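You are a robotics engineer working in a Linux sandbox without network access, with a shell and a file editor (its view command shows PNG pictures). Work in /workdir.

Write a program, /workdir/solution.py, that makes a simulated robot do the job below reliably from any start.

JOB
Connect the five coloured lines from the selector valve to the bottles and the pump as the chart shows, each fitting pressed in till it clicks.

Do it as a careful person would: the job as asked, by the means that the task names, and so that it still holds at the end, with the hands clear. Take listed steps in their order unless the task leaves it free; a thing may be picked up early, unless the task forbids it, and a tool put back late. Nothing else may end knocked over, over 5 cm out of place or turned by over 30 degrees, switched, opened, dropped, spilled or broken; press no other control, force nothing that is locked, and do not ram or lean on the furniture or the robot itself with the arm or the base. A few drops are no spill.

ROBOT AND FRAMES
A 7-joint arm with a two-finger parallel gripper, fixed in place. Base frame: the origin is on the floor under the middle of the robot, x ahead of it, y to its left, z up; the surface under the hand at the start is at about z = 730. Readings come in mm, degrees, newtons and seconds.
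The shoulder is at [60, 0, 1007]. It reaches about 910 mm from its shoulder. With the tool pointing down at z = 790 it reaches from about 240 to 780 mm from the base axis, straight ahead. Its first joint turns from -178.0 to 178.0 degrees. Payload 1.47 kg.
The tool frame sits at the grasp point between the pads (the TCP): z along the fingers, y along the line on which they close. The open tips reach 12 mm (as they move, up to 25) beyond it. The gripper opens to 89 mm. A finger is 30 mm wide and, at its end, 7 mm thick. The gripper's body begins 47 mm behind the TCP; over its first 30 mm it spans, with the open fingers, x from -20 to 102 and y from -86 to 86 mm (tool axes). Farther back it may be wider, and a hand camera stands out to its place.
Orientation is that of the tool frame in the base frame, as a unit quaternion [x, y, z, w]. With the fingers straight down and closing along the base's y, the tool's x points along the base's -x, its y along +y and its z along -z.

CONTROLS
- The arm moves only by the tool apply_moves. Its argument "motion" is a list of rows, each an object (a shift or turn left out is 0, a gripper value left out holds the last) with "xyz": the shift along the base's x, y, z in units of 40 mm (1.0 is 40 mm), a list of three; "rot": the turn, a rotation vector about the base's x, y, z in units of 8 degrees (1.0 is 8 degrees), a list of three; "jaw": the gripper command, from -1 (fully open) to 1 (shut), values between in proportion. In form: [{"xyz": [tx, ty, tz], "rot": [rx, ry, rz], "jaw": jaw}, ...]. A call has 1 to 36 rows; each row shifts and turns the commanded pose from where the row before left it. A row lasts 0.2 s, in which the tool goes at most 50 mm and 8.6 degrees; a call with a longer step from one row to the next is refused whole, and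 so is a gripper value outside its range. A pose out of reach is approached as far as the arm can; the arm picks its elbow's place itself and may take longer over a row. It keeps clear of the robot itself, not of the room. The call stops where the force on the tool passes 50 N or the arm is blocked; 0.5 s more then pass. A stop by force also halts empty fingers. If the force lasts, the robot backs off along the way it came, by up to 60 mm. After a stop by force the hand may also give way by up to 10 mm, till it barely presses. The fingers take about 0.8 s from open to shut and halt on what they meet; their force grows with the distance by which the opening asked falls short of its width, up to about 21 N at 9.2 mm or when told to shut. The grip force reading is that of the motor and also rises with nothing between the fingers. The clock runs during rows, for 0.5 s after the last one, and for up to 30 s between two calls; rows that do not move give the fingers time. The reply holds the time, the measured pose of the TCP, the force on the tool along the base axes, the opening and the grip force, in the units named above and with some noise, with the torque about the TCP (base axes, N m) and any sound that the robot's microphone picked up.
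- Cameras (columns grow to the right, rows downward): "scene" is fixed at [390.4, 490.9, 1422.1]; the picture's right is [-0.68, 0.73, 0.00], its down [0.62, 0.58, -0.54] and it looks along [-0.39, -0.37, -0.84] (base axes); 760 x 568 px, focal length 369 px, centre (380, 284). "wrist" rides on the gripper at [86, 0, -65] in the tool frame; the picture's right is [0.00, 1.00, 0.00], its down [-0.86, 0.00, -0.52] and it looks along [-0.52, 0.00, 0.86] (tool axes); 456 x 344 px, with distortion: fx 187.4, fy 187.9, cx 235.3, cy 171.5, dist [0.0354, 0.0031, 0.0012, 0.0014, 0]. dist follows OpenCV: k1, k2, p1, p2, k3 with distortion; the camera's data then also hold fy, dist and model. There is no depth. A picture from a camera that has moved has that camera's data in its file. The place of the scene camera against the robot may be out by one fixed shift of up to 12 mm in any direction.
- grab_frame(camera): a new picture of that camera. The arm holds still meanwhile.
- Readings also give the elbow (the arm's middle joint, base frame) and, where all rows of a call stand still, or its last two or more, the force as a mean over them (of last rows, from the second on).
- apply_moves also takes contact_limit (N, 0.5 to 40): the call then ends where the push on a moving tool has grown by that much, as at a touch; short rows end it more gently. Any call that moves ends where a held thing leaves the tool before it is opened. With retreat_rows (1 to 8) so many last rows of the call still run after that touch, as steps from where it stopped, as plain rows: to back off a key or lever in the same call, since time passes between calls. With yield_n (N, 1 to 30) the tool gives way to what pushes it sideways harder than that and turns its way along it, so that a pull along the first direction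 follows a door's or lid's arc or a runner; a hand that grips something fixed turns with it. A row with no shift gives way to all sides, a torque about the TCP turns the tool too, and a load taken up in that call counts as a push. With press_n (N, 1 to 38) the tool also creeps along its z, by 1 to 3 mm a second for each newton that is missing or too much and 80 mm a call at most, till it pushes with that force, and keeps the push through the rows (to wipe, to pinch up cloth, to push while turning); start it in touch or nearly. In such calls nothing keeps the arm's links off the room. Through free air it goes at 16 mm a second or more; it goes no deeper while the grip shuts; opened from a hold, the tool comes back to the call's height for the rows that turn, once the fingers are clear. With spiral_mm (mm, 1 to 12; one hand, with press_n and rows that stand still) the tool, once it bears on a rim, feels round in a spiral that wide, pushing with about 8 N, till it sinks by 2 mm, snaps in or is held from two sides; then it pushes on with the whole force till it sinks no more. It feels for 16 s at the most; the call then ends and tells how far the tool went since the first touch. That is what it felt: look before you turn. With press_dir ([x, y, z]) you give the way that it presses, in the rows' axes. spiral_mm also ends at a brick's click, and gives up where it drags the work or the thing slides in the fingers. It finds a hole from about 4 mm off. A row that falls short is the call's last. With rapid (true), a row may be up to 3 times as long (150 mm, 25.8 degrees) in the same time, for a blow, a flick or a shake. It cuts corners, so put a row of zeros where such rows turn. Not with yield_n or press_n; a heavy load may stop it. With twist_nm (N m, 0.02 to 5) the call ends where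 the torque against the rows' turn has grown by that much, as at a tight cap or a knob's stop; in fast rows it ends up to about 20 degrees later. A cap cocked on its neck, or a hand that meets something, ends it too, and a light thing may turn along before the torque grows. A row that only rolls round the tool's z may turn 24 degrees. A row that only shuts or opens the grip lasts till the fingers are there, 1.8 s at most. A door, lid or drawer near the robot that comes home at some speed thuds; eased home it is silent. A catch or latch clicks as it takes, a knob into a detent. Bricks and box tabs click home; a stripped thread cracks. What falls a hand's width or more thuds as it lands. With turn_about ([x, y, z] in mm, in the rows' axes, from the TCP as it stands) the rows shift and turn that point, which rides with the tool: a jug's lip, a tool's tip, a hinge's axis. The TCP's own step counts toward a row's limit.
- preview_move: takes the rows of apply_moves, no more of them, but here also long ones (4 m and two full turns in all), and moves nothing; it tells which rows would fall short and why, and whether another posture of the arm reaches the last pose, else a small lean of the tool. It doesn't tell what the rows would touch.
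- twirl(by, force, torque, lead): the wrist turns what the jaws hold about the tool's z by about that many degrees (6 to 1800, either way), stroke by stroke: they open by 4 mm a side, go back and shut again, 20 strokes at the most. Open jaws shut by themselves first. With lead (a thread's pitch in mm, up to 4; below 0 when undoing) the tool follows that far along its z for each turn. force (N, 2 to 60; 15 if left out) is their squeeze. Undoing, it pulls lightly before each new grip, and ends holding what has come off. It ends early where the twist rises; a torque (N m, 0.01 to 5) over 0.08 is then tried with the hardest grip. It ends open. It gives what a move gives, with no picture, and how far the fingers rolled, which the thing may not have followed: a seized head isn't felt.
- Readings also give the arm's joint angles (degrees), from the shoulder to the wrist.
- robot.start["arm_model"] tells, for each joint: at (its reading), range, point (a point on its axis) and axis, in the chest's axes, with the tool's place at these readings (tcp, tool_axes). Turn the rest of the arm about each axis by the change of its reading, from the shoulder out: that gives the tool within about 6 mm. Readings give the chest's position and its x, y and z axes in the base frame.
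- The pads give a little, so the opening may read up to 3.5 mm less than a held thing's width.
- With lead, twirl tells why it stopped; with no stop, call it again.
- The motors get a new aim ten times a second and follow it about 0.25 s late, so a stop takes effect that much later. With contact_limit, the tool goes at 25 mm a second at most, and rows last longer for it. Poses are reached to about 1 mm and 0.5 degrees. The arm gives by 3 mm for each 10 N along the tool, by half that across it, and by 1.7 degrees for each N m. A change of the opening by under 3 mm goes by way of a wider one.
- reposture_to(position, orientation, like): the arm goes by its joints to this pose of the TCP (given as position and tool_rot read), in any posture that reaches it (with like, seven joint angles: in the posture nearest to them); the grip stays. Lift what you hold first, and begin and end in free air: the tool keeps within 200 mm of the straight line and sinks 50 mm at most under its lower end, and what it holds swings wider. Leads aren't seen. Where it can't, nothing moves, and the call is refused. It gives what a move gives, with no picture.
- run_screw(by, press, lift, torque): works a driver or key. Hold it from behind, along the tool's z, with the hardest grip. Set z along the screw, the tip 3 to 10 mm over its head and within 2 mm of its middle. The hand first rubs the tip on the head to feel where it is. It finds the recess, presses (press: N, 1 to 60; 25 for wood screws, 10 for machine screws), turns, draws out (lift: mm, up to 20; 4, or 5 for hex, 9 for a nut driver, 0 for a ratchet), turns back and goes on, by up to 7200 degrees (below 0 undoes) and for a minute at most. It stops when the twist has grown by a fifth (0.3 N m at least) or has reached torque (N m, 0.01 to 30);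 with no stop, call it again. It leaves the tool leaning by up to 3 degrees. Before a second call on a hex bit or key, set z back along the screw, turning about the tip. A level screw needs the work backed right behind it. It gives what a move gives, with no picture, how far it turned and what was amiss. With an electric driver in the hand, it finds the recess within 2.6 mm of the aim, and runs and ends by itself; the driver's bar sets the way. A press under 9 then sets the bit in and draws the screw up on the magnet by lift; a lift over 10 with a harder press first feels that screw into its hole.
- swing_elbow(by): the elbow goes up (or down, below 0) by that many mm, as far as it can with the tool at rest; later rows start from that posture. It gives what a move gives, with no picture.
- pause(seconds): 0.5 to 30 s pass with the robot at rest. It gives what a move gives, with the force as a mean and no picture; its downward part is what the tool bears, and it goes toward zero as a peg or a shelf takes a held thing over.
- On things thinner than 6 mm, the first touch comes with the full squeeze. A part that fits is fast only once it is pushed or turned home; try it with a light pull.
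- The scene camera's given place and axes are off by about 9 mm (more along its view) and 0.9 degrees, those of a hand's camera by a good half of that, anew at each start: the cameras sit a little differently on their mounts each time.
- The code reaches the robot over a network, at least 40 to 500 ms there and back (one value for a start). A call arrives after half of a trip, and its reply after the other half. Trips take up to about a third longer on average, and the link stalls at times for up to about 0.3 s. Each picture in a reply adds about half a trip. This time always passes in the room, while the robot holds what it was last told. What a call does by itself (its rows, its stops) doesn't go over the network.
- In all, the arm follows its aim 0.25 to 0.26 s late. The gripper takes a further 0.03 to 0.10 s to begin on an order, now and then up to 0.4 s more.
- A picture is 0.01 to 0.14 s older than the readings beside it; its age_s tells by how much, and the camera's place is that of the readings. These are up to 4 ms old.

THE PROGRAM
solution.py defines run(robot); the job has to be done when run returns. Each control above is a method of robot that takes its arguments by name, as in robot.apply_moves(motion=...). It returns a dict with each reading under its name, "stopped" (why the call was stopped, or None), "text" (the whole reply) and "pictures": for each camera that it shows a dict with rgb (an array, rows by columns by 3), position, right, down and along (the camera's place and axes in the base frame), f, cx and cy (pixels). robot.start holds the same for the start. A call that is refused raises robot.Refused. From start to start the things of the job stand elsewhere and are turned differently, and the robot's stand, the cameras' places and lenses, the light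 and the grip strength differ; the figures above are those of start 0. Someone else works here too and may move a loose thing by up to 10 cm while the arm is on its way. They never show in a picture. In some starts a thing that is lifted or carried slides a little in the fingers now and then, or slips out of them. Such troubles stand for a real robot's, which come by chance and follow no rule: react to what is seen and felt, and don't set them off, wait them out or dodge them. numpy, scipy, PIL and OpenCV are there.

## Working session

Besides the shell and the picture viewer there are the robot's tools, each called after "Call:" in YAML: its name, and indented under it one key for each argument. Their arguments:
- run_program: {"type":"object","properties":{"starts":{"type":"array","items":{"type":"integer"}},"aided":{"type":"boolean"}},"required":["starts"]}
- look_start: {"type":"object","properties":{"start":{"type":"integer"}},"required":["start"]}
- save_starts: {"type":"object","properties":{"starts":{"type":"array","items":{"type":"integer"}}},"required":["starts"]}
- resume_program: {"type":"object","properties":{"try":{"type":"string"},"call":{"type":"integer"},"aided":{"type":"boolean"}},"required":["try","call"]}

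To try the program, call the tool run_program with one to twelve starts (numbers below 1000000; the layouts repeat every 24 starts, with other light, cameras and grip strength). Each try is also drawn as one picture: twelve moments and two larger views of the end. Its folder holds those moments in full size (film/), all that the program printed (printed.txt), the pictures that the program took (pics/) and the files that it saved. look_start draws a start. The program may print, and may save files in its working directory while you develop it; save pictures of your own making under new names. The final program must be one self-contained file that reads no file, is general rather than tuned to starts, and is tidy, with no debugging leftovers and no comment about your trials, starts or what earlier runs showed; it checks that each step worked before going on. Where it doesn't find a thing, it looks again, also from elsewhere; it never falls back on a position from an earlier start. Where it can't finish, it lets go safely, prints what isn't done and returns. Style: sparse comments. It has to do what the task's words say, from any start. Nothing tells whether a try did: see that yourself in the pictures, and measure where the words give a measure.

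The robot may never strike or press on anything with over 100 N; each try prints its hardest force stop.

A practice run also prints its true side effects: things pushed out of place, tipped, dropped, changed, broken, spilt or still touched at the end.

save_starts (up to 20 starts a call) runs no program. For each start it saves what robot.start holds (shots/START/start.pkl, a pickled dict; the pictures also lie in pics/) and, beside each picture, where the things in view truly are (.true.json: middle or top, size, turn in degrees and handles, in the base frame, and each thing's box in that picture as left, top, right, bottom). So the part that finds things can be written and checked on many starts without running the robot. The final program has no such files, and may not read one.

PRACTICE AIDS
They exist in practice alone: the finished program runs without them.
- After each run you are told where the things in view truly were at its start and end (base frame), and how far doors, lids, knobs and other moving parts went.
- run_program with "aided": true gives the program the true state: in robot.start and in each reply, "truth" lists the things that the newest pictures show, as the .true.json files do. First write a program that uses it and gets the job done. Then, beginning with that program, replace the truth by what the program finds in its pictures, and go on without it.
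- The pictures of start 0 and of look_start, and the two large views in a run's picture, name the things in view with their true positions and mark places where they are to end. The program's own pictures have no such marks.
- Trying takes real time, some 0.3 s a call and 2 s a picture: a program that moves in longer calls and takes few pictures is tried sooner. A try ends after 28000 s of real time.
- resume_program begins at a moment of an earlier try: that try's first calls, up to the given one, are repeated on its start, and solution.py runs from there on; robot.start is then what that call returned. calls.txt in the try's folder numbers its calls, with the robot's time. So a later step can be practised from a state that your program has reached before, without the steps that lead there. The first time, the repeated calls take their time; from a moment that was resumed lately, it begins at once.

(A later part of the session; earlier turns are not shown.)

Call:
run_program:
  starts: [4200,4201,4202,4203,4204,4205,4206,4207,4208,4209,4210,4211]

```text
start 4200: the program ran to its end; ended at 1399 s after 973 calls; force stops 0; side effects: none; picture: runs/059_start4200/film.png
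truly, at the start (base frame, mm): red line middle [60.0, 425.0, 732.0]; red fitting middle [-88.0, 559.0, 736.0], turned 48.0 degrees; red fitting middle [208.0, 290.0, 736.0], turned 48.0 degrees; white line middle [133.0, 443.0, 732.0]; white fitting middle [-15.0, 577.0, 736.0], turned 48.0 degrees; white fitting middle [282.0, 309.0, 736.0], turned 48.0 degrees; yellow line middle [102.0, 498.0, 732.0]; yellow fitting middle [-40.0, 639.0, 736.0], turned 45.0 degrees; yellow fitting middle [243.0, 356.0, 736.0], turned 45.0 degrees; blue line middle [136.0, 515.0, 732.0]; blue fitting middle [-5.0, 657.0, 736.0], turned 45.0 degrees; blue fitting middle [278.0, 374.0, 736.0], turned 45.0 degrees; green line middle [151.0, 562.0, 732.0]; green fitting middle [7.0, 701.0, 736.0], turned 46.0 degrees; green fitting middle [294.0, 422.0, 736.0], turned 46.0 degrees; tip rack middle [569.0, 279.0, 757.0], turned -45.0 degrees
truly, at the end (base frame, mm): red line middle [231.0, 649.0, 849.0]; red fitting middle [155.0, 685.0, 850.0], turned 68.0 degrees; red fitting middle [220.0, 631.0, 800.0], turned -112.0 degrees; white line middle [317.0, 593.0, 892.0]; white fitting middle [264.0, 624.0, 800.0], turned 53.0 degrees; white fitting middle [286.0, 489.0, 840.0], turned -141.0 degrees; yellow line middle [358.0, 471.0, 865.0]; yellow fitting middle [271.0, 580.0, 800.0], turned 8.0 degrees; yellow fitting middle [353.0, 339.0, 850.0], turned -169.0 degrees; blue line middle [140.0, 688.0, 818.0]; blue fitting middle [95.0, 745.0, 850.0], turned 67.0 degrees; blue fitting middle [199.0, 592.0, 800.0], turned -30.0 degrees; green line middle [324.0, 520.0, 868.0]; green fitting middle [373.0, 453.0, 850.0], turned 52.0 degrees; green fitting middle [231.0, 560.0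, 800.0], turned -173.0 degrees
All five lines are connected.

start 4201: the program ran to its end; ended at 1444 s after 1052 calls; force stops 0; side effects: none; picture: runs/059_start4201/film.png
truly, at the start (base frame, mm): red line middle [202.0, 430.0, 732.0]; red fitting middle [64.0, 576.0, 736.0], turned 43.0 degrees; red fitting middle [339.0, 284.0, 736.0], turned 43.0 degrees; white line middle [225.0, 463.0, 732.0]; white fitting middle [84.0, 605.0, 736.0], turned 45.0 degrees; white fitting middle [367.0, 322.0, 736.0], turned 45.0 degrees; yellow line middle [243.0, 498.0, 732.0]; yellow fitting middle [102.0, 639.0, 736.0], turned 45.0 degrees; yellow fitting middle [385.0, 356.0, 736.0], turned 45.0 degrees; blue line middle [278.0, 515.0, 732.0]; blue fitting middle [136.0, 657.0, 736.0], turned 45.0 degrees; blue fitting middle [419.0, 374.0, 736.0], turned 45.0 degrees; green line middle [292.0, 557.0, 732.0]; green fitting middle [146.0, 695.0, 736.0], turned 47.0 degrees; green fitting middle [437.0, 420.0, 736.0], turned 47.0 degrees
truly, at the end (base frame, mm): red line middle [371.0, 630.0, 849.0]; red fitting middle [296.0, 685.0, 850.0], turned 68.0 degrees; red fitting middle [361.0, 631.0, 800.0], turned -164.0 degrees; white line middle [468.0, 586.0, 886.0]; white fitting middle [405.0, 624.0, 800.0], turned 54.0 degrees; white fitting middle [428.0, 489.0, 840.0], turned -142.0 degrees; yellow line middle [438.0, 453.0, 826.0]; yellow fitting middle [412.0, 580.0, 800.0], turned 54.0 degrees; yellow fitting middle [494.0, 339.0, 850.0], turned -77.0 degrees; blue line middle [283.0, 688.0, 822.0]; blue fitting middle [236.0, 745.0, 850.0], turned 67.0 degrees; blue fitting middle [341.0, 592.0, 800.0], turned -35.0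 degrees; green line middle [461.0, 491.0, 823.0]; green fitting middle [514.0, 453.0, 850.0], turned 60.0 degrees; green fitting middle [372.0, 560.0, 800.0], turned 92.0 degrees
All five lines are connected.

start 4202: the program ran to its end; ended at 1358 s after 981 calls; force stops 0; side effects: none; picture: runs/059_start4202/film.png
truly, at the start (base frame, mm): red line middle [156.0, 410.0, 732.0]; red fitting middle [14.0, 552.0, 736.0], turned 45.0 degrees; red fitting middle [297.0, 269.0, 736.0], turned 45.0 degrees; white line middle [218.0, 373.0, 732.0]; white fitting middle [91.0, 527.0, 736.0], turned 40.0 degrees; white fitting middle [346.0, 220.0, 736.0], turned 40.0 degrees; yellow line middle [189.0, 459.0, 733.0]; yellow fitting middle [49.0, 603.0, 736.0], turned 44.0 degrees; yellow fitting middle [334.0, 322.0, 737.0], turned 47.0 degrees; blue line middle [240.0, 422.0, 732.0]; blue fitting middle [118.0, 580.0, 736.0], turned 38.0 degrees; blue fitting middle [362.0, 263.0, 736.0], turned 38.0 degrees; green line middle [273.0, 504.0, 732.0]; green fitting middle [135.0, 649.0, 736.0], turned 44.0 degrees; green fitting middle [411.0, 359.0, 736.0], turned 44.0 degrees; tip rack middle [675.0, 244.0, 757.0], turned -45.0 degrees
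truly, at the end (base frame, mm): red line middle [359.0, 646.0, 865.0]; red fitting middle [261.0, 650.0, 850.0], turned 68.0 degrees; red fitting middle [326.0, 596.0, 801.0], turned -120.0 degrees; white line middle [393.0, 547.0, 833.0]; white fitting middle [370.0, 589.0, 800.0], turned 22.0 degrees; white fitting middle [392.0, 453.0, 840.0], turned -148.0 degrees; yellow line middle [461.0, 442.0, 868.0]; yellow fitting middle [377.0, 545.0, 800.0], turned 86.0 degrees; yellow fitting middle [459.0, 303.0, 850.0], turned -170.0 degrees; blue line middle [271.0, 626.0, 831.0]; blue fitting middle [201.0, 710.0, 850.0], turned 67.0 degrees; blue fitting middle [305.0, 556.0, 800.0], turned -134.0 degrees; green line middle [450.0, 497.0, 849.0]; green fitting middle [337.0, 525.0, 800.0], turned 1.0 degrees; green fitting middle [479.0, 418.0, 850.0], turned -127.0 degrees
All five lines are connected.

start 4203: the program ran to its end; ended at 1544 s after 1030 calls; force stops 0; side effects: none; picture: runs/059_start4203/film.png
truly, at the start (base frame, mm): red line middle [138.0, 409.0, 732.0]; red fitting middle [8.0, 560.0, 736.0], turned 41.0 degrees; red fitting middle [269.0, 258.0, 736.0], turned 41.0 degrees; white line middle [262.0, 456.0, 733.0]; white fitting middle [153.0, 624.0, 736.0], turned 37.0 degrees; white fitting middle [364.0, 284.0, 736.0], turned 32.0 degrees; yellow line middle [161.0, 459.0, 732.0]; yellow fitting middle [32.0, 612.0, 736.0], turned 40.0 degrees; yellow fitting middle [290.0, 307.0, 736.0], turned 40.0 degrees; blue line middle [206.0, 516.0, 732.0]; blue fitting middle [66.0, 657.0, 736.0], turned 44.0 degrees; blue fitting middle [346.0, 377.0, 736.0], turned 36.0 degrees; green line middle [237.0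, 559.0, 732.0]; green fitting middle [104.0, 709.0, 736.0], turned 42.0 degrees; green fitting middle [369.0, 410.0, 736.0], turned 42.0 degrees
truly, at the end (base frame, mm): red line middle [325.0, 669.0, 873.0]; red fitting middle [225.0, 685.0, 850.0], turned 69.0 degrees; red fitting middle [290.0, 631.0, 800.0], turned -120.0 degrees; white line middle [356.0, 582.0, 843.0]; white fitting middle [334.0, 624.0, 800.0], turned -22.0 degrees; white fitting middle [358.0, 489.0, 841.0], turned -149.0 degrees; yellow line middle [425.0, 467.0, 866.0]; yellow fitting middle [341.0, 580.0, 800.0], turned 9.0 degrees; yellow fitting middle [424.0, 339.0, 850.0], turned -168.0 degrees; blue line middle [211.0, 688.0, 818.0]; blue fitting middle [165.0, 745.0, 850.0], turned 67.0 degrees; blue fitting middle [270.0, 591.0, 800.0], turned -36.0 degrees; green line middle [390.0, 491.0, 824.0]; green fitting middle [302.0, 560.0, 800.0], turned -45.0 degrees; green fitting middle [443.0, 453.0, 850.0], turned -122.0 degrees; line chart middle [493.0, 687.0, 863.0], turned -61.0 degrees
All five lines are connected.

start 4204: the program ran to its end; ended at 1422 s after 1021 calls; force stops 0; side effects: none; picture: runs/059_start4204/film.png
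truly, at the start (base frame, mm): red line middle [148.0, 445.0, 732.0]; red fitting middle [1.0, 581.0, 736.0], turned 47.0 degrees; red fitting middle [296.0, 310.0, 736.0], turned 48.0 degrees; white line middle [112.0, 502.0, 732.0]; white fitting middle [-29.0, 643.0, 736.0], turned 44.0 degrees; white fitting middle [253.0, 361.0, 736.0], turned 43.0 degrees; yellow line middle [137.0, 527.0, 732.0]; yellow fitting middle [-6.0, 668.0, 736.0], turned 45.0 degrees; yellow fitting middle [281.0, 389.0, 736.0], turned 48.0 degrees; blue line middle [172.0, 551.0, 732.0]; blue fitting middle [30.0, 692.0, 736.0], turned 45.0 degrees; blue fitting middle [313.0, 409.0, 736.0], turned 45.0 degrees; green line middle [196.0, 600.0, 732.0]; green fitting middle [62.0, 748.0, 736.0], turned 42.0 degrees; green fitting middle [331.0, 452.0, 736.0], turned 42.0 degrees
truly, at the end (base frame, mm): red line middle [266.0, 673.0, 844.0]; red fitting middle [190.0, 721.0, 850.0], turned 67.0 degrees; red fitting middle [255.0, 667.0, 800.0], turned -114.0 degrees; white line middle [348.0, 630.0, 896.0]; white fitting middle [299.0, 660.0, 800.0], turned 54.0 degrees; white fitting middle [322.0, 524.0, 840.0], turned -134.0 degrees; yellow line middle [393.0, 510.0, 865.0]; yellow fitting middle [306.0, 616.0, 800.0], turned 53.0 degrees; yellow fitting middle [388.0, 374.0, 850.0], turned -161.0 degrees; blue line middle [185.0, 699.0, 823.0]; blue fitting middle [130.0, 781.0, 850.0], turned 67.0 degrees; blue fitting middle [235.0, 627.0, 800.0], turned -119.0 degrees; green line middle [361.0, 556.0, 867.0]; green fitting middle [266.0, 595.0, 800.0], turned 15.0 degrees; green fitting middle [408.0, 489.0, 850.0], turned -123.0 degrees
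All five lines are connected.

start 4205: the program ran to its end; ended at 1471 s after 1034 calls; force stops 0; side effects: none; picture: runs/059_start4205/film.png
truly, at the start (base frame, mm): red line middle [168.0, 441.0, 732.0]; red fitting middle [303.0, 294.0, 736.0], turned 42.0 degrees; white line middle [255.0, 425.0, 732.0]; white fitting middle [389.0, 276.0, 736.0], turned 42.0 degrees; yellow line middle [224.0, 498.0, 732.0]; yellow fitting middle [367.0, 358.0, 736.0], turned 46.0 degrees; blue line middle [259.0, 519.0, 732.0]; blue fitting middle [406.0, 383.0, 736.0], turned 47.0 degrees; green line middle [304.0, 551.0, 732.0]; green fitting middle [167.0, 697.0, 736.0], turned 43.0 degrees; green fitting middle [442.0, 406.0, 736.0], turned 43.0 degrees
truly, at the end (base frame, mm): red line middle [372.0, 646.0, 857.0]; red fitting middle [296.0, 685.0, 850.0], turned 69.0 degrees; red fitting middle [361.0, 631.0, 800.0], turned -165.0 degrees; white line middle [471.0, 581.0, 885.0]; white fitting middle [405.0, 624.0, 800.0], turned 10.0 degrees; white fitting middle [428.0, 489.0, 840.0], turned -140.0 degrees; yellow line middle [445.0, 456.0, 826.0]; yellow fitting middle [412.0, 580.0, 800.0], turned 54.0 degrees; yellow fitting middle [494.0, 339.0, 850.0], turned -77.0 degrees; blue line middle [283.0, 689.0, 825.0]; blue fitting middle [236.0, 745.0, 850.0], turned 68.0 degrees; blue fitting middle [340.0, 591.0, 800.0], turned -36.0 degrees; green line middle [457.0, 490.0, 820.0]; green fitting middle [514.0, 453.0, 850.0], turned 53.0 degrees; green fitting middle [372.0, 560.0, 800.0], turned 91.0 degrees
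All five lines are connected.

start 4206: the program ran to its end; ended at 1745 s after 1063 calls; force stops 0; side effects: none; picture: runs/059_start4206/film.png
truly, at the start (base frame, mm): red line middle [-6.0, 476.0, 732.0]; red fitting middle [-154.0, 610.0, 736.0], turned 48.0 degrees; red fitting middle [143.0, 342.0, 736.0], turned 48.0 degrees; white line middle [79.0, 451.0, 732.0]; white fitting middle [-62.0, 592.0, 736.0], turned 45.0 degrees; white fitting middle [221.0, 311.0, 736.0], turned 45.0 degrees; yellow line middle [77.0, 513.0, 732.0]; yellow fitting middle [-59.0, 659.0, 736.0], turned 43.0 degrees; yellow fitting middle [214.0, 367.0, 736.0], turned 43.0 degrees; blue line middle [101.0, 551.0, 732.0]; blue fitting middle [-40.0, 692.0, 736.0], turned 45.0 degrees; blue fitting middle [243.0, 409.0, 736.0], turned 45.0 degrees; green line middle [138.0, 590.0, 732.0]; green fitting middle [-3.0, 731.0, 736.0], turned 45.0 degrees; green fitting middle [279.0, 448.0, 736.0], turned 45.0 degrees
truly, at the end (base frame, mm): red line middle [194.0, 685.0, 852.0]; red fitting middle [119.0, 720.0, 850.0], turned 68.0 degrees; red fitting middle [184.0, 667.0, 800.0], turned -113.0 degrees; white line middle [288.0, 622.0, 892.0]; white fitting middle [228.0, 660.0, 800.0], turned 53.0 degrees; white fitting middle [251.0, 524.0, 840.0], turned -134.0 degrees; yellow line middle [322.0, 505.0, 858.0]; yellow fitting middle [235.0, 616.0, 800.0], turned 52.0 degrees; yellow fitting middle [317.0, 374.0, 850.0], turned -161.0 degrees; blue line middle [102.0, 721.0, 818.0]; blue fitting middle [59.0, 780.0, 850.0], turned 67.0 degrees; blue fitting middle [164.0, 627.0, 800.0], turned 67.0 degrees; green line middle [247.0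, 555.0, 855.0]; green fitting middle [337.0, 489.0, 850.0], turned -30.0 degrees; green fitting middle [196.0, 595.0, 800.0], turned -30.0 degrees
green line: the hand was held up on its way
All five lines are connected.

start 4207: the program ran to its end; ended at 1296 s after 991 calls; force stops 0; side effects: none; picture: runs/059_start4207/film.png
truly, at the start (base frame, mm): red line middle [115.0, 421.0, 732.0]; red fitting middle [-20.0, 568.0, 736.0], turned 43.0 degrees; red fitting middle [251.0, 274.0, 736.0], turned 43.0 degrees; white line middle [120.0, 483.0, 732.0]; white fitting middle [-21.0, 625.0, 736.0], turned 45.0 degrees; white fitting middle [262.0, 342.0, 736.0], turned 45.0 degrees; yellow line middle [146.0, 525.0, 732.0]; yellow fitting middle [3.0, 666.0, 736.0], turned 45.0 degrees; yellow fitting middle [288.0, 384.0, 736.0], turned 45.0 degrees; blue line middle [172.0, 551.0, 732.0]; blue fitting middle [30.0, 692.0, 736.0], turned 45.0 degrees; blue fitting middle [313.0, 409.0, 736.0], turned 45.0 degrees; green line middle [214.0, 584.0, 732.0]; green fitting middle [76.0, 729.0, 736.0], turned 44.0 degrees; green fitting middle [353.0, 440.0, 736.0], turned 44.0 degrees; tip rack middle [605.0, 315.0, 757.0], turned -45.0 degrees
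truly, at the end (base frame, mm): red line middle [266.0, 686.0, 850.0]; red fitting middle [190.0, 720.0, 850.0], turned 68.0 degrees; red fitting middle [255.0, 667.0, 800.0], turned -113.0 degrees; white line middle [354.0, 625.0, 897.0]; white fitting middle [300.0, 660.0, 800.0], turned 53.0 degrees; white fitting middle [322.0, 524.0, 840.0], turned -133.0 degrees; yellow line middle [393.0, 509.0, 858.0]; yellow fitting middle [306.0, 616.0, 800.0], turned 54.0 degrees; yellow fitting middle [388.0, 374.0, 850.0], turned -162.0 degrees; blue line middle [182.0, 715.0, 817.0]; blue fitting middle [130.0, 781.0, 850.0], turned 67.0 degrees; blue fitting middle [235.0, 627.0, 800.0], turned -75.0 degrees; green line middle [347.0, 542.0, 861.0]; green fitting middle [266.0, 595.0, 800.0], turned 9.0 degrees; green fitting middle [408.0, 489.0, 850.0], turned -112.0 degrees
All five lines are connected.

start 4208: the program ran to its end; ended at 1369 s after 1004 calls; force stops 0; side effects: none; picture: runs/059_start4208/film.png
truly, at the start (base frame, mm): red line middle [97.0, 458.0, 732.0]; red fitting middle [241.0, 319.0, 736.0], turned 46.0 degrees; white line middle [168.0, 467.0, 732.0]; white fitting middle [319.0, 337.0, 736.0], turned 45.0 degrees; yellow line middle [127.0, 531.0, 733.0]; yellow fitting middle [223.0, 363.0, 736.0], turned 11.0 degrees; blue line middle [172.0, 551.0, 732.0]; blue fitting middle [313.0, 409.0, 736.0], turned 45.0 degrees; green line middle [189.0, 585.0, 732.0]; green fitting middle [48.0, 727.0, 736.0], turned 45.0 degrees; green fitting middle [331.0, 444.0, 736.0], turned 45.0 degrees
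truly, at the end (base frame, mm): red line middle [266.0, 684.0, 850.0]; red fitting middle [190.0, 720.0, 850.0], turned 70.0 degrees; red fitting middle [255.0, 666.0, 800.0], turned -113.0 degrees; white line middle [353.0, 629.0, 890.0]; white fitting middle [299.0, 660.0, 800.0], turned 53.0 degrees; white fitting middle [322.0, 524.0, 840.0], turned -134.0 degrees; yellow line middle [394.0, 510.0, 866.0]; yellow fitting middle [306.0, 616.0, 800.0], turned 53.0 degrees; yellow fitting middle [388.0, 374.0, 850.0], turned -161.0 degrees; blue line middle [178.0, 721.0, 819.0]; blue fitting middle [130.0, 780.0, 850.0], turned 67.0 degrees; blue fitting middle [235.0, 627.0, 800.0], turned -29.0 degrees; green line middle [365.0, 556.0, 865.0]; green fitting middle [266.0, 595.0, 800.0], turned 9.0 degrees; green fitting middle [408.0, 489.0, 850.0], turned -124.0 degrees
All five lines are connected.

start 4209: the program ran to its end; ended at 1506 s after 1053 calls; force stops 0; side effects: none; picture: runs/059_start4209/film.png
truly, at the start (base frame, mm): red line middle [129.0, 424.0, 732.0]; red fitting middle [-14.0, 564.0, 736.0], turned 46.0 degrees; red fitting middle [272.0, 284.0, 736.0], turned 46.0 degrees; white line middle [155.0, 463.0, 732.0]; white fitting middle [13.0, 605.0, 736.0], turned 45.0 degrees; white fitting middle [296.0, 322.0, 736.0], turned 45.0 degrees; yellow line middle [173.0, 498.0, 732.0]; yellow fitting middle [31.0, 639.0, 736.0], turned 45.0 degrees; yellow fitting middle [314.0, 356.0, 736.0], turned 45.0 degrees; blue line middle [204.0, 516.0, 732.0]; blue fitting middle [61.0, 656.0, 736.0], turned 46.0 degrees; blue fitting middle [347.0, 377.0, 736.0], turned 46.0 degrees; green line middle [233.0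, 551.0, 732.0]; green fitting middle [88.0, 689.0, 736.0], turned 46.0 degrees; green fitting middle [378.0, 414.0, 736.0], turned 46.0 degrees; tip rack middle [640.0, 279.0, 757.0], turned -45.0 degrees
truly, at the end (base frame, mm): red line middle [301.0, 648.0, 855.0]; red fitting middle [225.0, 685.0, 850.0], turned 68.0 degrees; red fitting middle [290.0, 631.0, 800.0], turned -120.0 degrees; white line middle [395.0, 586.0, 890.0]; white fitting middle [335.0, 624.0, 800.0], turned 54.0 degrees; white fitting middle [357.0, 489.0, 840.0], turned -141.0 degrees; yellow line middle [427.0, 470.0, 861.0]; yellow fitting middle [341.0, 580.0, 800.0], turned 54.0 degrees; yellow fitting middle [423.0, 339.0, 850.0], turned -168.0 degrees; blue line middle [215.0, 680.0, 816.0]; blue fitting middle [165.0, 745.0, 850.0], turned 67.0 degrees; blue fitting middle [270.0, 592.0, 800.0], turned -80.0 degrees; green line middle [361.0, 482.0, 828.0]; green fitting middle [302.0, 560.0, 800.0], turned -159.0 degrees; green fitting middle [443.0, 453.0, 850.0], turned -119.0 degrees
All five lines are connected.

start 4210: the program ran to its end; ended at 1435 s after 1051 calls; force stops 0; side effects: none; picture: runs/059_start4210/film.png
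truly, at the start (base frame, mm): red line middle [298.0, 352.0, 732.0]; red fitting middle [159.0, 495.0, 736.0], turned 44.0 degrees; red fitting middle [437.0, 208.0, 736.0], turned 44.0 degrees; white line middle [246.0, 433.0, 732.0]; white fitting middle [112.0, 581.0, 736.0], turned 42.0 degrees; white fitting middle [380.0, 284.0, 736.0], turned 42.0 degrees; yellow line middle [279.0, 462.0, 732.0]; yellow fitting middle [137.0, 604.0, 736.0], turned 45.0 degrees; yellow fitting middle [420.0, 321.0, 736.0], turned 45.0 degrees; blue line middle [313.0, 480.0, 732.0]; blue fitting middle [172.0, 622.0, 736.0], turned 45.0 degrees; blue fitting middle [455.0, 339.0, 736.0], turned 45.0 degrees; green line middle [350.0, 520.0, 732.0]; green fitting middle [212.0, 665.0, 736.0], turned 44.0 degrees; green fitting middle [488.0, 375.0, 736.0], turned 44.0 degrees
truly, at the end (base frame, mm): red line middle [427.0, 607.0, 882.0]; red fitting middle [331.0, 650.0, 850.0], turned 67.0 degrees; red fitting middle [396.0, 596.0, 800.0], turned -165.0 degrees; white line middle [499.0, 551.0, 893.0]; white fitting middle [441.0, 589.0, 800.0], turned 54.0 degrees; white fitting middle [463.0, 453.0, 840.0], turned -148.0 degrees; yellow line middle [470.0, 411.0, 828.0]; yellow fitting middle [447.0, 545.0, 800.0], turned 47.0 degrees; yellow fitting middle [529.0, 303.0, 850.0], turned -84.0 degrees; blue line middle [322.0, 646.0, 818.0]; blue fitting middle [272.0, 710.0, 850.0], turned 67.0 degrees; blue fitting middle [376.0, 556.0, 800.0], turned -87.0 degrees; green line middle [488.0, 473.0, 860.0]; green fitting middle [550.0, 418.0, 850.0], turned 61.0 degrees; green fitting middle [407.0, 525.0, 800.0], turned -134.0 degrees
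All five lines are connected.

start 4211: the program ran to its end; ended at 1567 s after 1029 calls; force stops 0; side effects: none; picture: runs/059_start4211/film.png
truly, at the start (base frame, mm): red line middle [175.0, 373.0, 732.0]; red fitting middle [30.0, 511.0, 736.0], turned 46.0 degrees; red fitting middle [320.0, 235.0, 736.0], turned 46.0 degrees; white line middle [225.0, 392.0, 732.0]; white fitting middle [84.0, 534.0, 736.0], turned 45.0 degrees; white fitting middle [367.0, 251.0, 736.0], turned 45.0 degrees; yellow line middle [243.0, 427.0, 732.0]; yellow fitting middle [102.0, 568.0, 736.0], turned 45.0 degrees; yellow fitting middle [385.0, 286.0, 736.0], turned 45.0 degrees; blue line middle [278.0, 445.0, 732.0]; blue fitting middle [136.0, 586.0, 736.0], turned 45.0 degrees; blue fitting middle [419.0, 303.0, 736.0], turned 45.0 degrees; green line middle [295.0, 479.0, 732.0]; green fitting middle [154.0, 621.0, 736.0], turned 45.0 degrees; green fitting middle [437.0, 338.0, 736.0], turned 45.0 degrees
truly, at the end (base frame, mm): red line middle [370.0, 561.0, 842.0]; red fitting middle [296.0, 614.0, 850.0], turned 61.0 degrees; red fitting middle [361.0, 560.0, 800.0], turned -119.0 degrees; white line middle [468.0, 513.0, 888.0]; white fitting middle [405.0, 554.0, 800.0], turned 47.0 degrees; white fitting middle [428.0, 418.0, 840.0], turned -154.0 degrees; yellow line middle [436.0, 376.0, 825.0]; yellow fitting middle [412.0, 510.0, 800.0], turned 40.0 degrees; yellow fitting middle [494.0, 268.0, 850.0], turned -77.0 degrees; blue line middle [284.0, 614.0, 817.0]; blue fitting middle [236.0, 674.0, 850.0], turned 70.0 degrees; blue fitting middle [341.0, 521.0, 800.0], turned -50.0 degrees; green line middle [461.0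, 402.0, 842.0]; green fitting middle [514.0, 382.0, 850.0], turned 49.0 degrees; green fitting middle [372.0, 489.0, 800.0], turned -4.0 degrees
All five lines are connected.
```

View /workdir/runs/059_start4206/film.png

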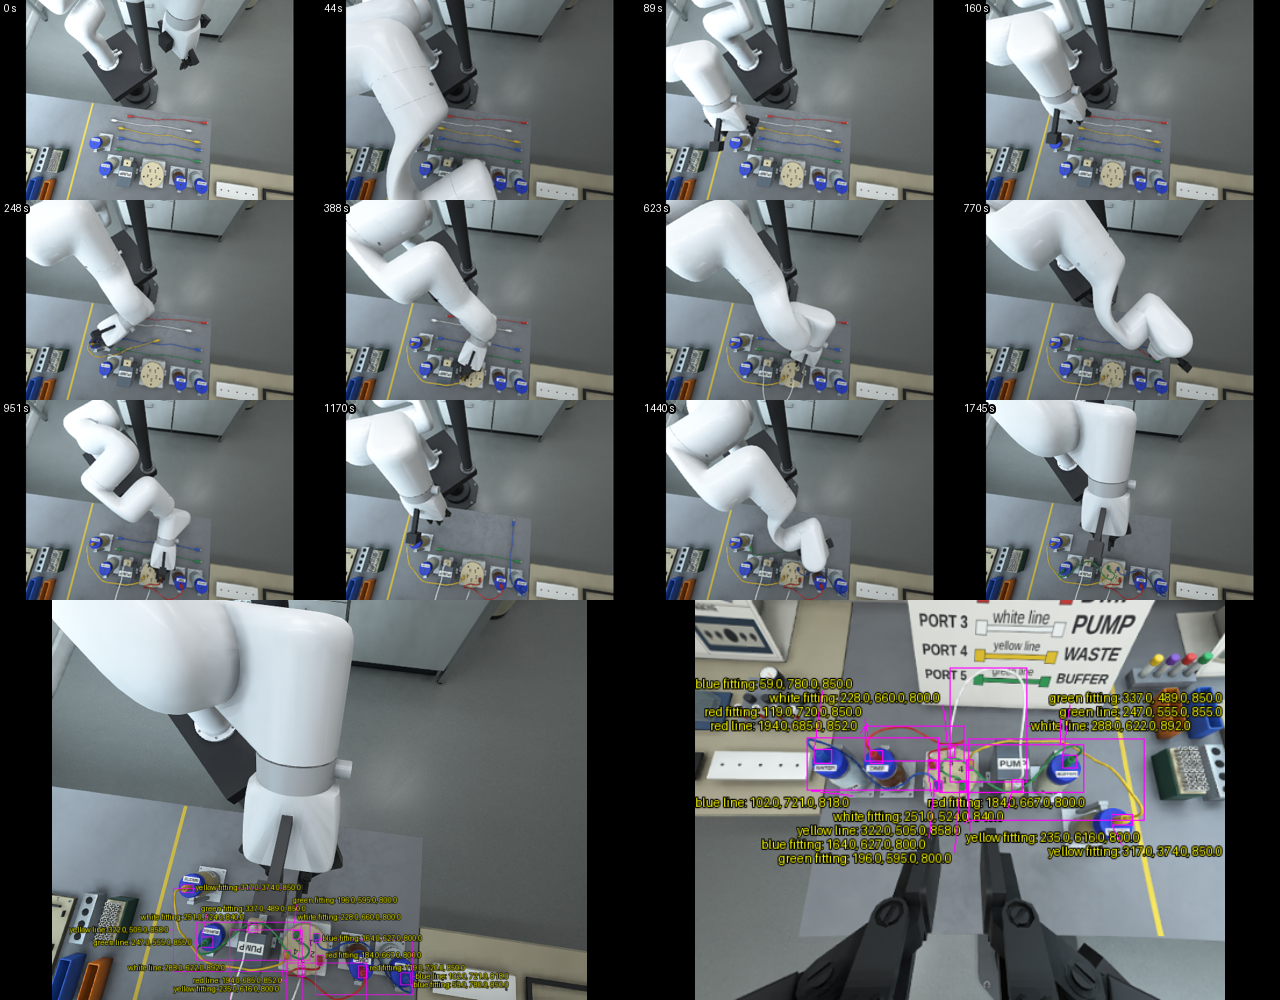

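```bash
cd /workdir && cp solution.py dev/final_059.py && ls runs/059_start4206 && cat runs/059_start4206/printed.txt | cut -c1-300 && head -5 runs/059_start4206/calls.txt | cut -c1-400
```

```text
calls.txt
film
film.png
pics
printed.txt
solution.py
green line: the hand was held up on its way
All five lines are connected.
1 1.2 s reposture_to
2 2.5 s reposture_to
3 3.9 s reposture_to
4 5.3 s reposture_to
5 6.7 s pause
```

Call:
run_program:
  starts: [4212,4213,4214,4215,4216,4217,4218,4219,4220,4221,4222,4223]

```text
start 4212: the program ran to its end; ended at 1657 s after 1061 calls; force stops 0; side effects: none; picture: runs/060_start4212/film.png
truly, at the start (base frame, mm): red line middle [11.0, 457.0, 732.0]; red fitting middle [-131.0, 597.0, 736.0], turned 45.0 degrees; red fitting middle [153.0, 316.0, 736.0], turned 45.0 degrees; white line middle [94.0, 407.0, 732.0]; white fitting middle [-30.0, 564.0, 736.0], turned 38.0 degrees; white fitting middle [218.0, 250.0, 736.0], turned 38.0 degrees; yellow line middle [77.0, 488.0, 732.0]; yellow fitting middle [-61.0, 633.0, 736.0], turned 44.0 degrees; yellow fitting middle [215.0, 343.0, 736.0], turned 44.0 degrees; blue line middle [101.0, 551.0, 732.0]; blue fitting middle [-40.0, 692.0, 736.0], turned 45.0 degrees; blue fitting middle [243.0, 409.0, 736.0], turned 45.0 degrees; green line middle [119.0, 585.0, 732.0]; green fitting middle [-23.0, 727.0, 736.0], turned 45.0 degrees; green fitting middle [260.0, 444.0, 736.0], turned 45.0 degrees
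truly, at the end (base frame, mm): red line middle [195.0, 685.0, 848.0]; red fitting middle [119.0, 720.0, 850.0], turned 69.0 degrees; red fitting middle [184.0, 667.0, 800.0], turned -112.0 degrees; white line middle [286.0, 624.0, 893.0]; white fitting middle [228.0, 660.0, 800.0], turned 54.0 degrees; white fitting middle [252.0, 524.0, 841.0], turned -133.0 degrees; yellow line middle [323.0, 507.0, 857.0]; yellow fitting middle [235.0, 616.0, 800.0], turned 54.0 degrees; yellow fitting middle [318.0, 374.0, 850.0], turned -160.0 degrees; blue line middle [110.0, 716.0, 817.0]; blue fitting middle [59.0, 780.0, 850.0], turned 67.0 degrees; blue fitting middle [164.0, 627.0, 800.0], turned -67.0 degrees; green line middle [277.0, 529.0, 820.0]; green fitting middle [196.0, 595.0, 800.0], turned -29.0 degrees; green fitting middle [337.0, 489.0, 850.0], turned -127.0 degrees; line chart middle [393.0, 702.0, 863.0], turned -50.0 degrees
All five lines are connected.

start 4213: the program ran to its end; ended at 1613 s after 1011 calls; force stops 0; side effects: none; picture: runs/060_start4213/film.png
truly, at the start (base frame, mm): red line middle [249.0, 376.0, 732.0]; red fitting middle [116.0, 526.0, 736.0], turned 42.0 degrees; red fitting middle [382.0, 227.0, 736.0], turned 42.0 degrees; white line middle [214.0, 458.0, 732.0]; white fitting middle [70.0, 595.0, 736.0], turned 46.0 degrees; white fitting middle [360.0, 320.0, 736.0], turned 46.0 degrees; yellow line middle [243.0, 498.0, 732.0]; yellow fitting middle [102.0, 639.0, 736.0], turned 45.0 degrees; yellow fitting middle [385.0, 356.0, 736.0], turned 45.0 degrees; blue line middle [278.0, 515.0, 732.0]; blue fitting middle [136.0, 657.0, 736.0], turned 45.0 degrees; blue fitting middle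 [419.0, 374.0, 736.0], turned 45.0 degrees; green line middle [289.0, 559.0, 732.0]; green fitting middle [145.0, 698.0, 736.0], turned 46.0 degrees; green fitting middle [433.0, 420.0, 736.0], turned 46.0 degrees
truly, at the end (base frame, mm): red line middle [373.0, 649.0, 860.0]; red fitting middle [296.0, 685.0, 850.0], turned 68.0 degrees; red fitting middle [361.0, 631.0, 800.0], turned -119.0 degrees; white line middle [467.0, 587.0, 887.0]; white fitting middle [405.0, 624.0, 800.0], turned 54.0 degrees; white fitting middle [428.0, 489.0, 840.0], turned -140.0 degrees; yellow line middle [437.0, 449.0, 826.0]; yellow fitting middle [412.0, 580.0, 800.0], turned 53.0 degrees; yellow fitting middle [494.0, 338.0, 850.0], turned -77.0 degrees; blue line middle [283.0, 687.0, 820.0]; blue fitting middle [236.0, 745.0, 850.0], turned 68.0 degrees; blue fitting middle [341.0, 592.0, 800.0], turned -37.0 degrees; green line middle [460.0, 491.0, 824.0]; green fitting middle [514.0, 453.0, 850.0], turned 66.0 degrees; green fitting middle [372.0, 560.0, 800.0], turned 136.0 degrees
All five lines are connected.

start 4214: the program ran to its end; ended at 1731 s after 1028 calls; force stops 0; side effects: none; picture: runs/060_start4214/film.png
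truly, at the start (base frame, mm): red line middle [141.0, 360.0, 732.0]; red fitting middle [-9.0, 493.0, 736.0], turned 48.0 degrees; red fitting middle [291.0, 228.0, 736.0], turned 48.0 degrees; white line middle [106.0, 432.0, 732.0]; white fitting middle [-35.0, 574.0, 736.0], turned 45.0 degrees; white fitting middle [247.0, 290.0, 736.0], turned 45.0 degrees; yellow line middle [143.0, 454.0, 732.0]; yellow fitting middle [5.0, 599.0, 736.0], turned 44.0 degrees; yellow fitting middle [281.0, 309.0, 736.0], turned 44.0 degrees; blue line middle [167.0, 485.0, 732.0]; blue fitting middle [27.0, 628.0, 736.0], turned 44.0 degrees; blue fitting middle [307.0, 342.0, 736.0], turned 44.0 degrees; green line middle [203.0, 506.0, 732.0]; green fitting middle [63.0, 650.0, 736.0], turned 44.0 degrees; green fitting middle [342.0, 363.0, 736.0], turned 44.0 degrees
truly, at the end (base frame, mm): red line middle [269.0, 611.0, 855.0]; red fitting middle [190.0, 650.0, 850.0], turned 68.0 degrees; red fitting middle [255.0, 596.0, 800.0], turned -121.0 degrees; white line middle [366.0, 548.0, 884.0]; white fitting middle [300.0, 589.0, 800.0], turned 54.0 degrees; white fitting middle [322.0, 453.0, 840.0], turned -149.0 degrees; yellow line middle [391.0, 429.0, 861.0]; yellow fitting middle [306.0, 545.0, 800.0], turned 3.0 degrees; yellow fitting middle [388.0, 303.0, 850.0], turned -176.0 degrees; blue line middle [183.0, 641.0, 817.0]; blue fitting middle [130.0, 710.0, 850.0], turned 67.0 degrees; blue fitting middle [235.0, 556.0, 800.0], turned -126.0 degrees; green line middle [353.0, 455.0, 823.0]; green fitting middle [266.0, 525.0, 800.0], turned -45.0 degrees; green fitting middle [408.0, 418.0, 850.0], turned -124.0 degrees
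All five lines are connected.

start 4215: the program ran to its end; ended at 1649 s after 959 calls; force stops 0; side effects: none; picture: runs/060_start4215/film.png
truly, at the start (base frame, mm): red line middle [144.0, 400.0, 732.0]; red fitting middle [0.0, 539.0, 736.0], turned 46.0 degrees; red fitting middle [289.0, 262.0, 736.0], turned 46.0 degrees; white line middle [231.0, 388.0, 732.0]; white fitting middle [97.0, 535.0, 736.0], turned 42.0 degrees; white fitting middle [366.0, 240.0, 736.0], turned 42.0 degrees; yellow line middle [205.0, 448.0, 732.0]; yellow fitting middle [65.0, 591.0, 736.0], turned 44.0 degrees; yellow fitting middle [344.0, 304.0, 736.0], turned 44.0 degrees; blue line middle [229.0, 491.0, 732.0]; blue fitting middle [84.0, 629.0, 736.0], turned 46.0 degrees; blue fitting middle [374.0, 353.0, 736.0], turned 46.0 degrees; green line middle [268.0, 514.0, 732.0]; green fitting middle [125.0, 654.0, 736.0], turned 45.0 degrees; green fitting middle [410.0, 373.0, 736.0], turned 45.0 degrees; line chart middle [512.0, 731.0, 863.0], turned -64.0 degrees
truly, at the end (base frame, mm): red line middle [337.0, 613.0, 854.0]; red fitting middle [261.0, 650.0, 850.0], turned 67.0 degrees; red fitting middle [326.0, 596.0, 800.0], turned -120.0 degrees; white line middle [431.0, 549.0, 890.0]; white fitting middle [370.0, 589.0, 800.0], turned 54.0 degrees; white fitting middle [392.0, 453.0, 840.0], turned -147.0 degrees; yellow line middle [463.0, 434.0, 860.0]; yellow fitting middle [377.0, 545.0, 800.0], turned 46.0 degrees; yellow fitting middle [459.0, 303.0, 850.0], turned -169.0 degrees; blue line middle [248.0, 651.0, 818.0]; blue fitting middle [201.0, 710.0, 850.0], turned 67.0 degrees; blue fitting middle [305.0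, 556.0, 800.0], turned -43.0 degrees; green line middle [406.0, 467.0, 867.0]; green fitting middle [337.0, 525.0, 800.0], turned -134.0 degrees; green fitting middle [479.0, 418.0, 850.0], turned -122.0 degrees
All five lines are connected.

start 4216: the program ran to its end; ended at 1486 s after 1022 calls; force stops 0; side effects: none; picture: runs/060_start4216/film.png
truly, at the start (base frame, mm): red line middle [124.0, 334.0, 732.0]; red fitting middle [-19.0, 474.0, 736.0], turned 46.0 degrees; red fitting middle [267.0, 195.0, 736.0], turned 46.0 degrees; white line middle [186.0, 345.0, 732.0]; white fitting middle [47.0, 489.0, 736.0], turned 44.0 degrees; white fitting middle [325.0, 201.0, 736.0], turned 44.0 degrees; yellow line middle [163.0, 426.0, 732.0]; yellow fitting middle [22.0, 568.0, 736.0], turned 45.0 degrees; yellow fitting middle [304.0, 285.0, 736.0], turned 45.0 degrees; blue line middle [207.0, 445.0, 732.0]; blue fitting middle [66.0, 586.0, 736.0], turned 45.0 degrees; blue fitting middle [349.0, 303.0, 736.0], turned 45.0 degrees; green line middle [233.0, 484.0, 732.0]; green fitting middle [95.0, 629.0, 736.0], turned 44.0 degrees; green fitting middle [371.0, 339.0, 736.0], turned 44.0 degrees
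truly, at the end (base frame, mm): red line middle [302.0, 578.0, 855.0]; red fitting middle [226.0, 615.0, 850.0], turned 67.0 degrees; red fitting middle [290.0, 561.0, 800.0], turned -119.0 degrees; white line middle [401.0, 512.0, 882.0]; white fitting middle [334.0, 554.0, 800.0], turned 46.0 degrees; white fitting middle [357.0, 418.0, 840.0], turned -153.0 degrees; yellow line middle [424.0, 392.0, 864.0]; yellow fitting middle [341.0, 510.0, 800.0], turned -6.0 degrees; yellow fitting middle [423.0, 268.0, 850.0], turned 177.0 degrees; blue line middle [214.0, 614.0, 817.0]; blue fitting middle [166.0, 675.0, 851.0], turned 67.0 degrees; blue fitting middle [270.0, 521.0, 800.0], turned -51.0 degrees; green line middle [382.0, 420.0, 822.0]; green fitting middle [302.0, 489.0, 800.0], turned -139.0 degrees; green fitting middle [443.0, 382.0, 850.0], turned -122.0 degrees
All five lines are connected.

start 4217: the program ran to its end; ended at 1425 s after 1069 calls; force stops 0; side effects: none; picture: runs/060_start4217/film.png
truly, at the start (base frame, mm): red line middle [258.0, 400.0, 733.0]; red fitting middle [99.0, 518.0, 736.0], turned 51.0 degrees; red fitting middle [423.0, 289.0, 736.0], turned 52.0 degrees; white line middle [217.0, 463.0, 732.0]; white fitting middle [72.0, 600.0, 736.0], turned 46.0 degrees; white fitting middle [357.0, 321.0, 736.0], turned 42.0 degrees; yellow line middle [247.0, 489.0, 732.0]; yellow fitting middle [107.0, 631.0, 736.0], turned 45.0 degrees; yellow fitting middle [388.0, 347.0, 736.0], turned 45.0 degrees; blue line middle [278.0, 515.0, 732.0]; blue fitting middle [136.0, 657.0, 736.0], turned 45.0 degrees; blue fitting middle [419.0, 374.0, 736.0], turned 45.0 degrees; green line middle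 [292.0, 561.0, 732.0]; green fitting middle [146.0, 698.0, 736.0], turned 47.0 degrees; green fitting middle [437.0, 424.0, 736.0], turned 47.0 degrees
truly, at the end (base frame, mm): red line middle [395.0, 675.0, 876.0]; red fitting middle [296.0, 685.0, 850.0], turned 68.0 degrees; red fitting middle [361.0, 631.0, 800.0], turned -119.0 degrees; white line middle [473.0, 586.0, 873.0]; white fitting middle [405.0, 624.0, 800.0], turned 67.0 degrees; white fitting middle [428.0, 489.0, 840.0], turned -141.0 degrees; yellow line middle [446.0, 457.0, 827.0]; yellow fitting middle [412.0, 580.0, 800.0], turned 52.0 degrees; yellow fitting middle [494.0, 339.0, 850.0], turned -78.0 degrees; blue line middle [282.0, 698.0, 831.0]; blue fitting middle [236.0, 745.0, 850.0], turned 69.0 degrees; blue fitting middle [341.0, 592.0, 800.0], turned 7.0 degrees; green line middle [437.0, 467.0, 858.0]; green fitting middle [514.0, 453.0, 851.0], turned 60.0 degrees; green fitting middle [372.0, 560.0, 800.0], turned 46.0 degrees
All five lines are connected.

start 4218: the program ran to its end; ended at 1546 s after 991 calls; force stops 0; side effects: none; picture: runs/060_start4218/film.png
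truly, at the start (base frame, mm): red line middle [99.0, 486.0, 733.0]; red fitting middle [-60.0, 602.0, 736.0], turned 56.0 degrees; red fitting middle [217.0, 333.0, 736.0], turned 28.0 degrees; white line middle [142.0, 425.0, 732.0]; white fitting middle [-16.0, 545.0, 736.0], turned 50.0 degrees; white fitting middle [288.0, 294.0, 736.0], turned 37.0 degrees; yellow line middle [153.0, 508.0, 732.0]; yellow fitting middle [18.0, 656.0, 736.0], turned 43.0 degrees; yellow fitting middle [288.0, 361.0, 736.0], turned 43.0 degrees; blue line middle [172.0, 551.0, 732.0]; blue fitting middle [30.0, 692.0, 736.0], turned 45.0 degrees; blue fitting middle [313.0, 409.0, 736.0], turned 45.0 degrees; green line middle [193.0, 591.0, 732.0]; green fitting middle [52.0, 732.0, 736.0], turned 45.0 degrees; green fitting middle [334.0, 449.0, 736.0], turned 45.0 degrees
truly, at the end (base frame, mm): red line middle [285.0, 723.0, 863.0]; red fitting middle [190.0, 720.0, 850.0], turned 68.0 degrees; red fitting middle [256.0, 667.0, 801.0], turned -24.0 degrees; white line middle [351.0, 634.0, 868.0]; white fitting middle [299.0, 660.0, 800.0], turned 68.0 degrees; white fitting middle [322.0, 524.0, 840.0], turned -133.0 degrees; yellow line middle [393.0, 506.0, 860.0]; yellow fitting middle [306.0, 615.0, 800.0], turned 54.0 degrees; yellow fitting middle [388.0, 374.0, 850.0], turned -162.0 degrees; blue line middle [182.0, 715.0, 817.0]; blue fitting middle [130.0, 781.0, 850.0], turned 67.0 degrees; blue fitting middle [235.0, 627.0, 800.0], turned -74.0 degrees; green line middle [352.0, 526.0, 821.0]; green fitting middle [266.0, 595.0, 800.0], turned -75.0 degrees; green fitting middle [408.0, 489.0, 850.0], turned -123.0 degrees
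All five lines are connected.

start 4219: the program ran to its end; ended at 90 s after 88 calls; force stops 0; side effects: none; picture: runs/060_start4219/film.png
truly, at the start (base frame, mm): red line middle [206.0, 280.0, 732.0]; red fitting middle [71.0, 427.0, 736.0], turned 43.0 degrees; red fitting middle [341.0, 132.0, 736.0], turned 42.0 degrees; white line middle [162.0, 366.0, 732.0]; white fitting middle [20.0, 507.0, 736.0], turned 45.0 degrees; white fitting middle [304.0, 224.0, 736.0], turned 45.0 degrees; yellow line middle [210.0, 378.0, 732.0]; yellow fitting middle [70.0, 520.0, 736.0], turned 46.0 degrees; yellow fitting middle [331.0, 221.0, 736.0], turned 30.0 degrees; blue line middle [278.0, 351.0, 732.0]; blue fitting middle [157.0, 509.0, 736.0], turned 37.0 degrees; blue fitting middle [398.0, 190.0, 736.0], turned 33.0 degrees; green line middle [276.0, 438.0, 732.0]; green fitting middle [146.0, 590.0, 736.0], turned 40.0 degrees; green fitting middle [405.0, 285.0, 736.0], turned 40.0 degrees; tip rack middle [675.0, 173.0, 757.0], turned -45.0 degrees
truly, at the end (base frame, mm): red line middle [206.0, 280.0, 732.0]; red fitting middle [71.0, 427.0, 736.0], turned 43.0 degrees; red fitting middle [341.0, 132.0, 736.0], turned 42.0 degrees; white line middle [162.0, 366.0, 732.0]; white fitting middle [20.0, 507.0, 736.0], turned 45.0 degrees; white fitting middle [304.0, 224.0, 736.0], turned 45.0 degrees; yellow line middle [210.0, 378.0, 732.0]; yellow fitting middle [70.0, 520.0, 736.0], turned 46.0 degrees; yellow fitting middle [331.0, 221.0, 736.0], turned 30.0 degrees; blue line middle [278.0, 351.0, 732.0]; blue fitting middle [157.0, 509.0, 736.0], turned 37.0 degrees; blue fitting middle [398.0, 190.0, 736.0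], turned 33.0 degrees; green line middle [276.0, 438.0, 732.0]; green fitting middle [146.0, 590.0, 736.0], turned 40.0 degrees; green fitting middle [405.0, 285.0, 736.0], turned 40.0 degrees; line chart middle [552.0, 541.0, 863.0], turned -58.0 degrees
Stopped: the chart could not be read
Not connected: the red, yellow, green, blue, white line(s).

start 4220: the program ran to its end; ended at 1348 s after 953 calls; force stops 0; side effects: none; picture: runs/060_start4220/film.png
truly, at the start (base frame, mm): red line middle [103.0, 443.0, 732.0]; red fitting middle [-42.0, 581.0, 736.0], turned 46.0 degrees; red fitting middle [248.0, 305.0, 736.0], turned 46.0 degrees; white line middle [156.0, 462.0, 732.0]; white fitting middle [15.0, 603.0, 736.0], turned 45.0 degrees; white fitting middle [295.0, 320.0, 736.0], turned 44.0 degrees; yellow line middle [200.0, 419.0, 734.0]; yellow fitting middle [85.0, 581.0, 736.0], turned -144.0 degrees; yellow fitting middle [324.0, 262.0, 736.0], turned 38.0 degrees; blue line middle [200.0, 499.0, 732.0]; blue fitting middle [61.0, 643.0, 736.0], turned 44.0 degrees; blue fitting middle [338.0, 355.0, 736.0], turned 44.0 degrees; green line middle [232.0, 549.0, 732.0]; green fitting middle [83.0, 682.0, 736.0], turned 48.0 degrees; green fitting middle [382.0, 417.0, 736.0], turned 48.0 degrees
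truly, at the end (base frame, mm): red line middle [302.0, 648.0, 853.0]; red fitting middle [226.0, 685.0, 850.0], turned 68.0 degrees; red fitting middle [290.0, 631.0, 800.0], turned -120.0 degrees; white line middle [394.0, 586.0, 892.0]; white fitting middle [334.0, 624.0, 800.0], turned 54.0 degrees; white fitting middle [357.0, 489.0, 840.0], turned -140.0 degrees; yellow line middle [422.0, 468.0, 871.0]; yellow fitting middle [341.0, 580.0, 800.0], turned -37.0 degrees; yellow fitting middle [423.0, 339.0, 850.0], turned -123.0 degrees; blue line middle [213.0, 683.0, 818.0]; blue fitting middle [165.0, 745.0, 850.0], turned 68.0 degrees; blue fitting middle [270.0, 592.0, 800.0], turned -82.0 degrees; green line middle [386.0, 491.0, 823.0]; green fitting middle [302.0, 560.0, 800.0], turned -133.0 degrees; green fitting middle [443.0, 453.0, 850.0], turned -121.0 degrees
All five lines are connected.

start 4221: the program ran to its end; ended at 2267 s after 1272 calls; force stops 0; side effects: none; picture: runs/060_start4221/film.png
truly, at the start (base frame, mm): red line middle [208.0, 331.0, 732.0]; red fitting middle [65.0, 471.0, 736.0], turned 45.0 degrees; red fitting middle [350.0, 191.0, 736.0], turned 45.0 degrees; white line middle [253.0, 343.0, 732.0]; white fitting middle [106.0, 478.0, 736.0], turned 51.0 degrees; white fitting middle [393.0, 200.0, 736.0], turned 43.0 degrees; yellow line middle [217.0, 411.0, 732.0]; yellow fitting middle [61.0, 537.0, 736.0], turned 56.0 degrees; yellow fitting middle [369.0, 280.0, 736.0], turned 50.0 degrees; blue line middle [296.0, 381.0, 732.0]; blue fitting middle [169.0, 536.0, 736.0], turned 39.0 degrees; blue fitting middle [422.0, 226.0, 736.0], turned 38.0 degrees; green line middle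 [293.0, 478.0, 732.0]; green fitting middle [147.0, 614.0, 736.0], turned 47.0 degrees; green fitting middle [440.0, 342.0, 736.0], turned 47.0 degrees
truly, at the end (base frame, mm): red line middle [394.0, 594.0, 883.0]; red fitting middle [296.0, 614.0, 850.0], turned 61.0 degrees; red fitting middle [361.0, 561.0, 800.0], turned -120.0 degrees; white line middle [481.0, 502.0, 858.0]; white fitting middle [406.0, 554.0, 801.0], turned 2.0 degrees; white fitting middle [428.0, 418.0, 840.0], turned -155.0 degrees; yellow line middle [453.0, 401.0, 909.0]; yellow fitting middle [412.0, 510.0, 800.0], turned 39.0 degrees; yellow fitting middle [494.0, 268.0, 850.0], turned -75.0 degrees; blue line middle [291.0, 601.0, 818.0]; blue fitting middle [236.0, 674.0, 850.0], turned 67.0 degrees; blue fitting middle [341.0, 521.0, 800.0], turned -141.0 degrees; green line middle [462.0, 403.0, 838.0]; green fitting middle [373.0, 489.0, 800.0], turned 176.0 degrees; green fitting middle [514.0, 382.0, 850.0], turned -125.0 degrees
All five lines are connected.

start 4222: the program ran to its end; ended at 1451 s after 1047 calls; force stops 0; side effects: none; picture: runs/060_start4222/film.png
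truly, at the start (base frame, mm): red line middle [80.0, 473.0, 732.0]; white line middle [119.0, 498.0, 732.0]; yellow line middle [137.0, 533.0, 732.0]; blue line middle [172.0, 551.0, 732.0]; blue fitting middle [313.0, 409.0, 736.0], turned 45.0 degrees; green line middle [202.0, 584.0, 732.0]; green fitting middle [342.0, 440.0, 736.0], turned 44.0 degrees; tip rack middle [605.0, 315.0, 757.0], turned -45.0 degrees; tube block middle [663.0, 264.0, 745.0], turned -45.0 degrees; orange trough middle [711.0, 407.0, 751.0], turned -45.0 degrees; blue trough middle [758.0, 359.0, 751.0], turned -45.0 degrees; line chart middle [501.0, 669.0, 863.0], turned -55.0 degrees; yellow cryo tube middle [754.0, 504.0, 766.0], turned -45.0 degrees; purple cryo tube middle [777.0, 482.0, 766.0], turned -45.0 degrees
truly, at the end (base frame, mm): red line middle [266.0, 685.0, 849.0]; red fitting middle [190.0, 720.0, 850.0], turned 69.0 degrees; red fitting middle [255.0, 667.0, 800.0], turned -113.0 degrees; white line middle [350.0, 624.0, 900.0]; white fitting middle [299.0, 660.0, 800.0], turned 54.0 degrees; white fitting middle [322.0, 524.0, 840.0], turned -133.0 degrees; yellow line middle [393.0, 507.0, 860.0]; yellow fitting middle [306.0, 616.0, 800.0], turned 56.0 degrees; yellow fitting middle [388.0, 374.0, 850.0], turned -160.0 degrees; blue line middle [176.0, 719.0, 814.0]; blue fitting middle [130.0, 780.0, 850.0], turned 66.0 degrees; blue fitting middle [235.0, 627.0, 800.0], turned 16.0 degrees; green line middle [356.0, 526.0, 825.0]; green fitting middle [266.0, 595.0, 800.0], turned -81.0 degrees; green fitting middle [408.0, 489.0, 850.0], turned -122.0 degrees
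All five lines are connected.

start 4223: the program ran to its end; ended at 1445 s after 974 calls; force stops 0; side effects: none; picture: runs/060_start4223/film.png
truly, at the start (base frame, mm): red line middle [158.0, 440.0, 734.0]; red fitting middle [-8.0, 548.0, 736.0], turned 51.0 degrees; red fitting middle [326.0, 333.0, 736.0], turned 54.0 degrees; white line middle [108.0, 467.0, 732.0]; white fitting middle [-29.0, 613.0, 736.0], turned 45.0 degrees; white fitting middle [243.0, 320.0, 736.0], turned 43.0 degrees; yellow line middle [165.0, 441.0, 732.0]; yellow fitting middle [48.0, 603.0, 736.0], turned 38.0 degrees; yellow fitting middle [288.0, 283.0, 736.0], turned 42.0 degrees; blue line middle [148.0, 532.0, 732.0]; blue fitting middle [18.0, 683.0, 736.0], turned 41.0 degrees; blue fitting middle [279.0, 380.0, 736.0], turned 41.0 degrees; green line middle [183.0, 573.0, 732.0]; green fitting middle [46.0, 718.0, 736.0], turned 43.0 degrees; green fitting middle [320.0, 427.0, 736.0], turned 43.0 degrees
truly, at the end (base frame, mm): red line middle [289.0, 707.0, 877.0]; red fitting middle [190.0, 720.0, 850.0], turned 67.0 degrees; red fitting middle [255.0, 667.0, 800.0], turned -113.0 degrees; white line middle [299.0, 628.0, 846.0]; white fitting middle [299.0, 660.0, 800.0], turned 68.0 degrees; white fitting middle [322.0, 524.0, 840.0], turned -133.0 degrees; yellow line middle [351.0, 485.0, 839.0]; yellow fitting middle [306.0, 616.0, 800.0], turned 8.0 degrees; yellow fitting middle [388.0, 374.0, 850.0], turned -160.0 degrees; blue line middle [219.0, 688.0, 851.0]; blue fitting middle [130.0, 781.0, 850.0], turned 67.0 degrees; blue fitting middle [235.0, 627.0, 800.0], turned -121.0 degrees; green line middle [354.0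, 523.0, 834.0]; green fitting middle [266.0, 595.0, 800.0], turned -75.0 degrees; green fitting middle [408.0, 489.0, 850.0], turned -127.0 degrees
All five lines are connected.
```

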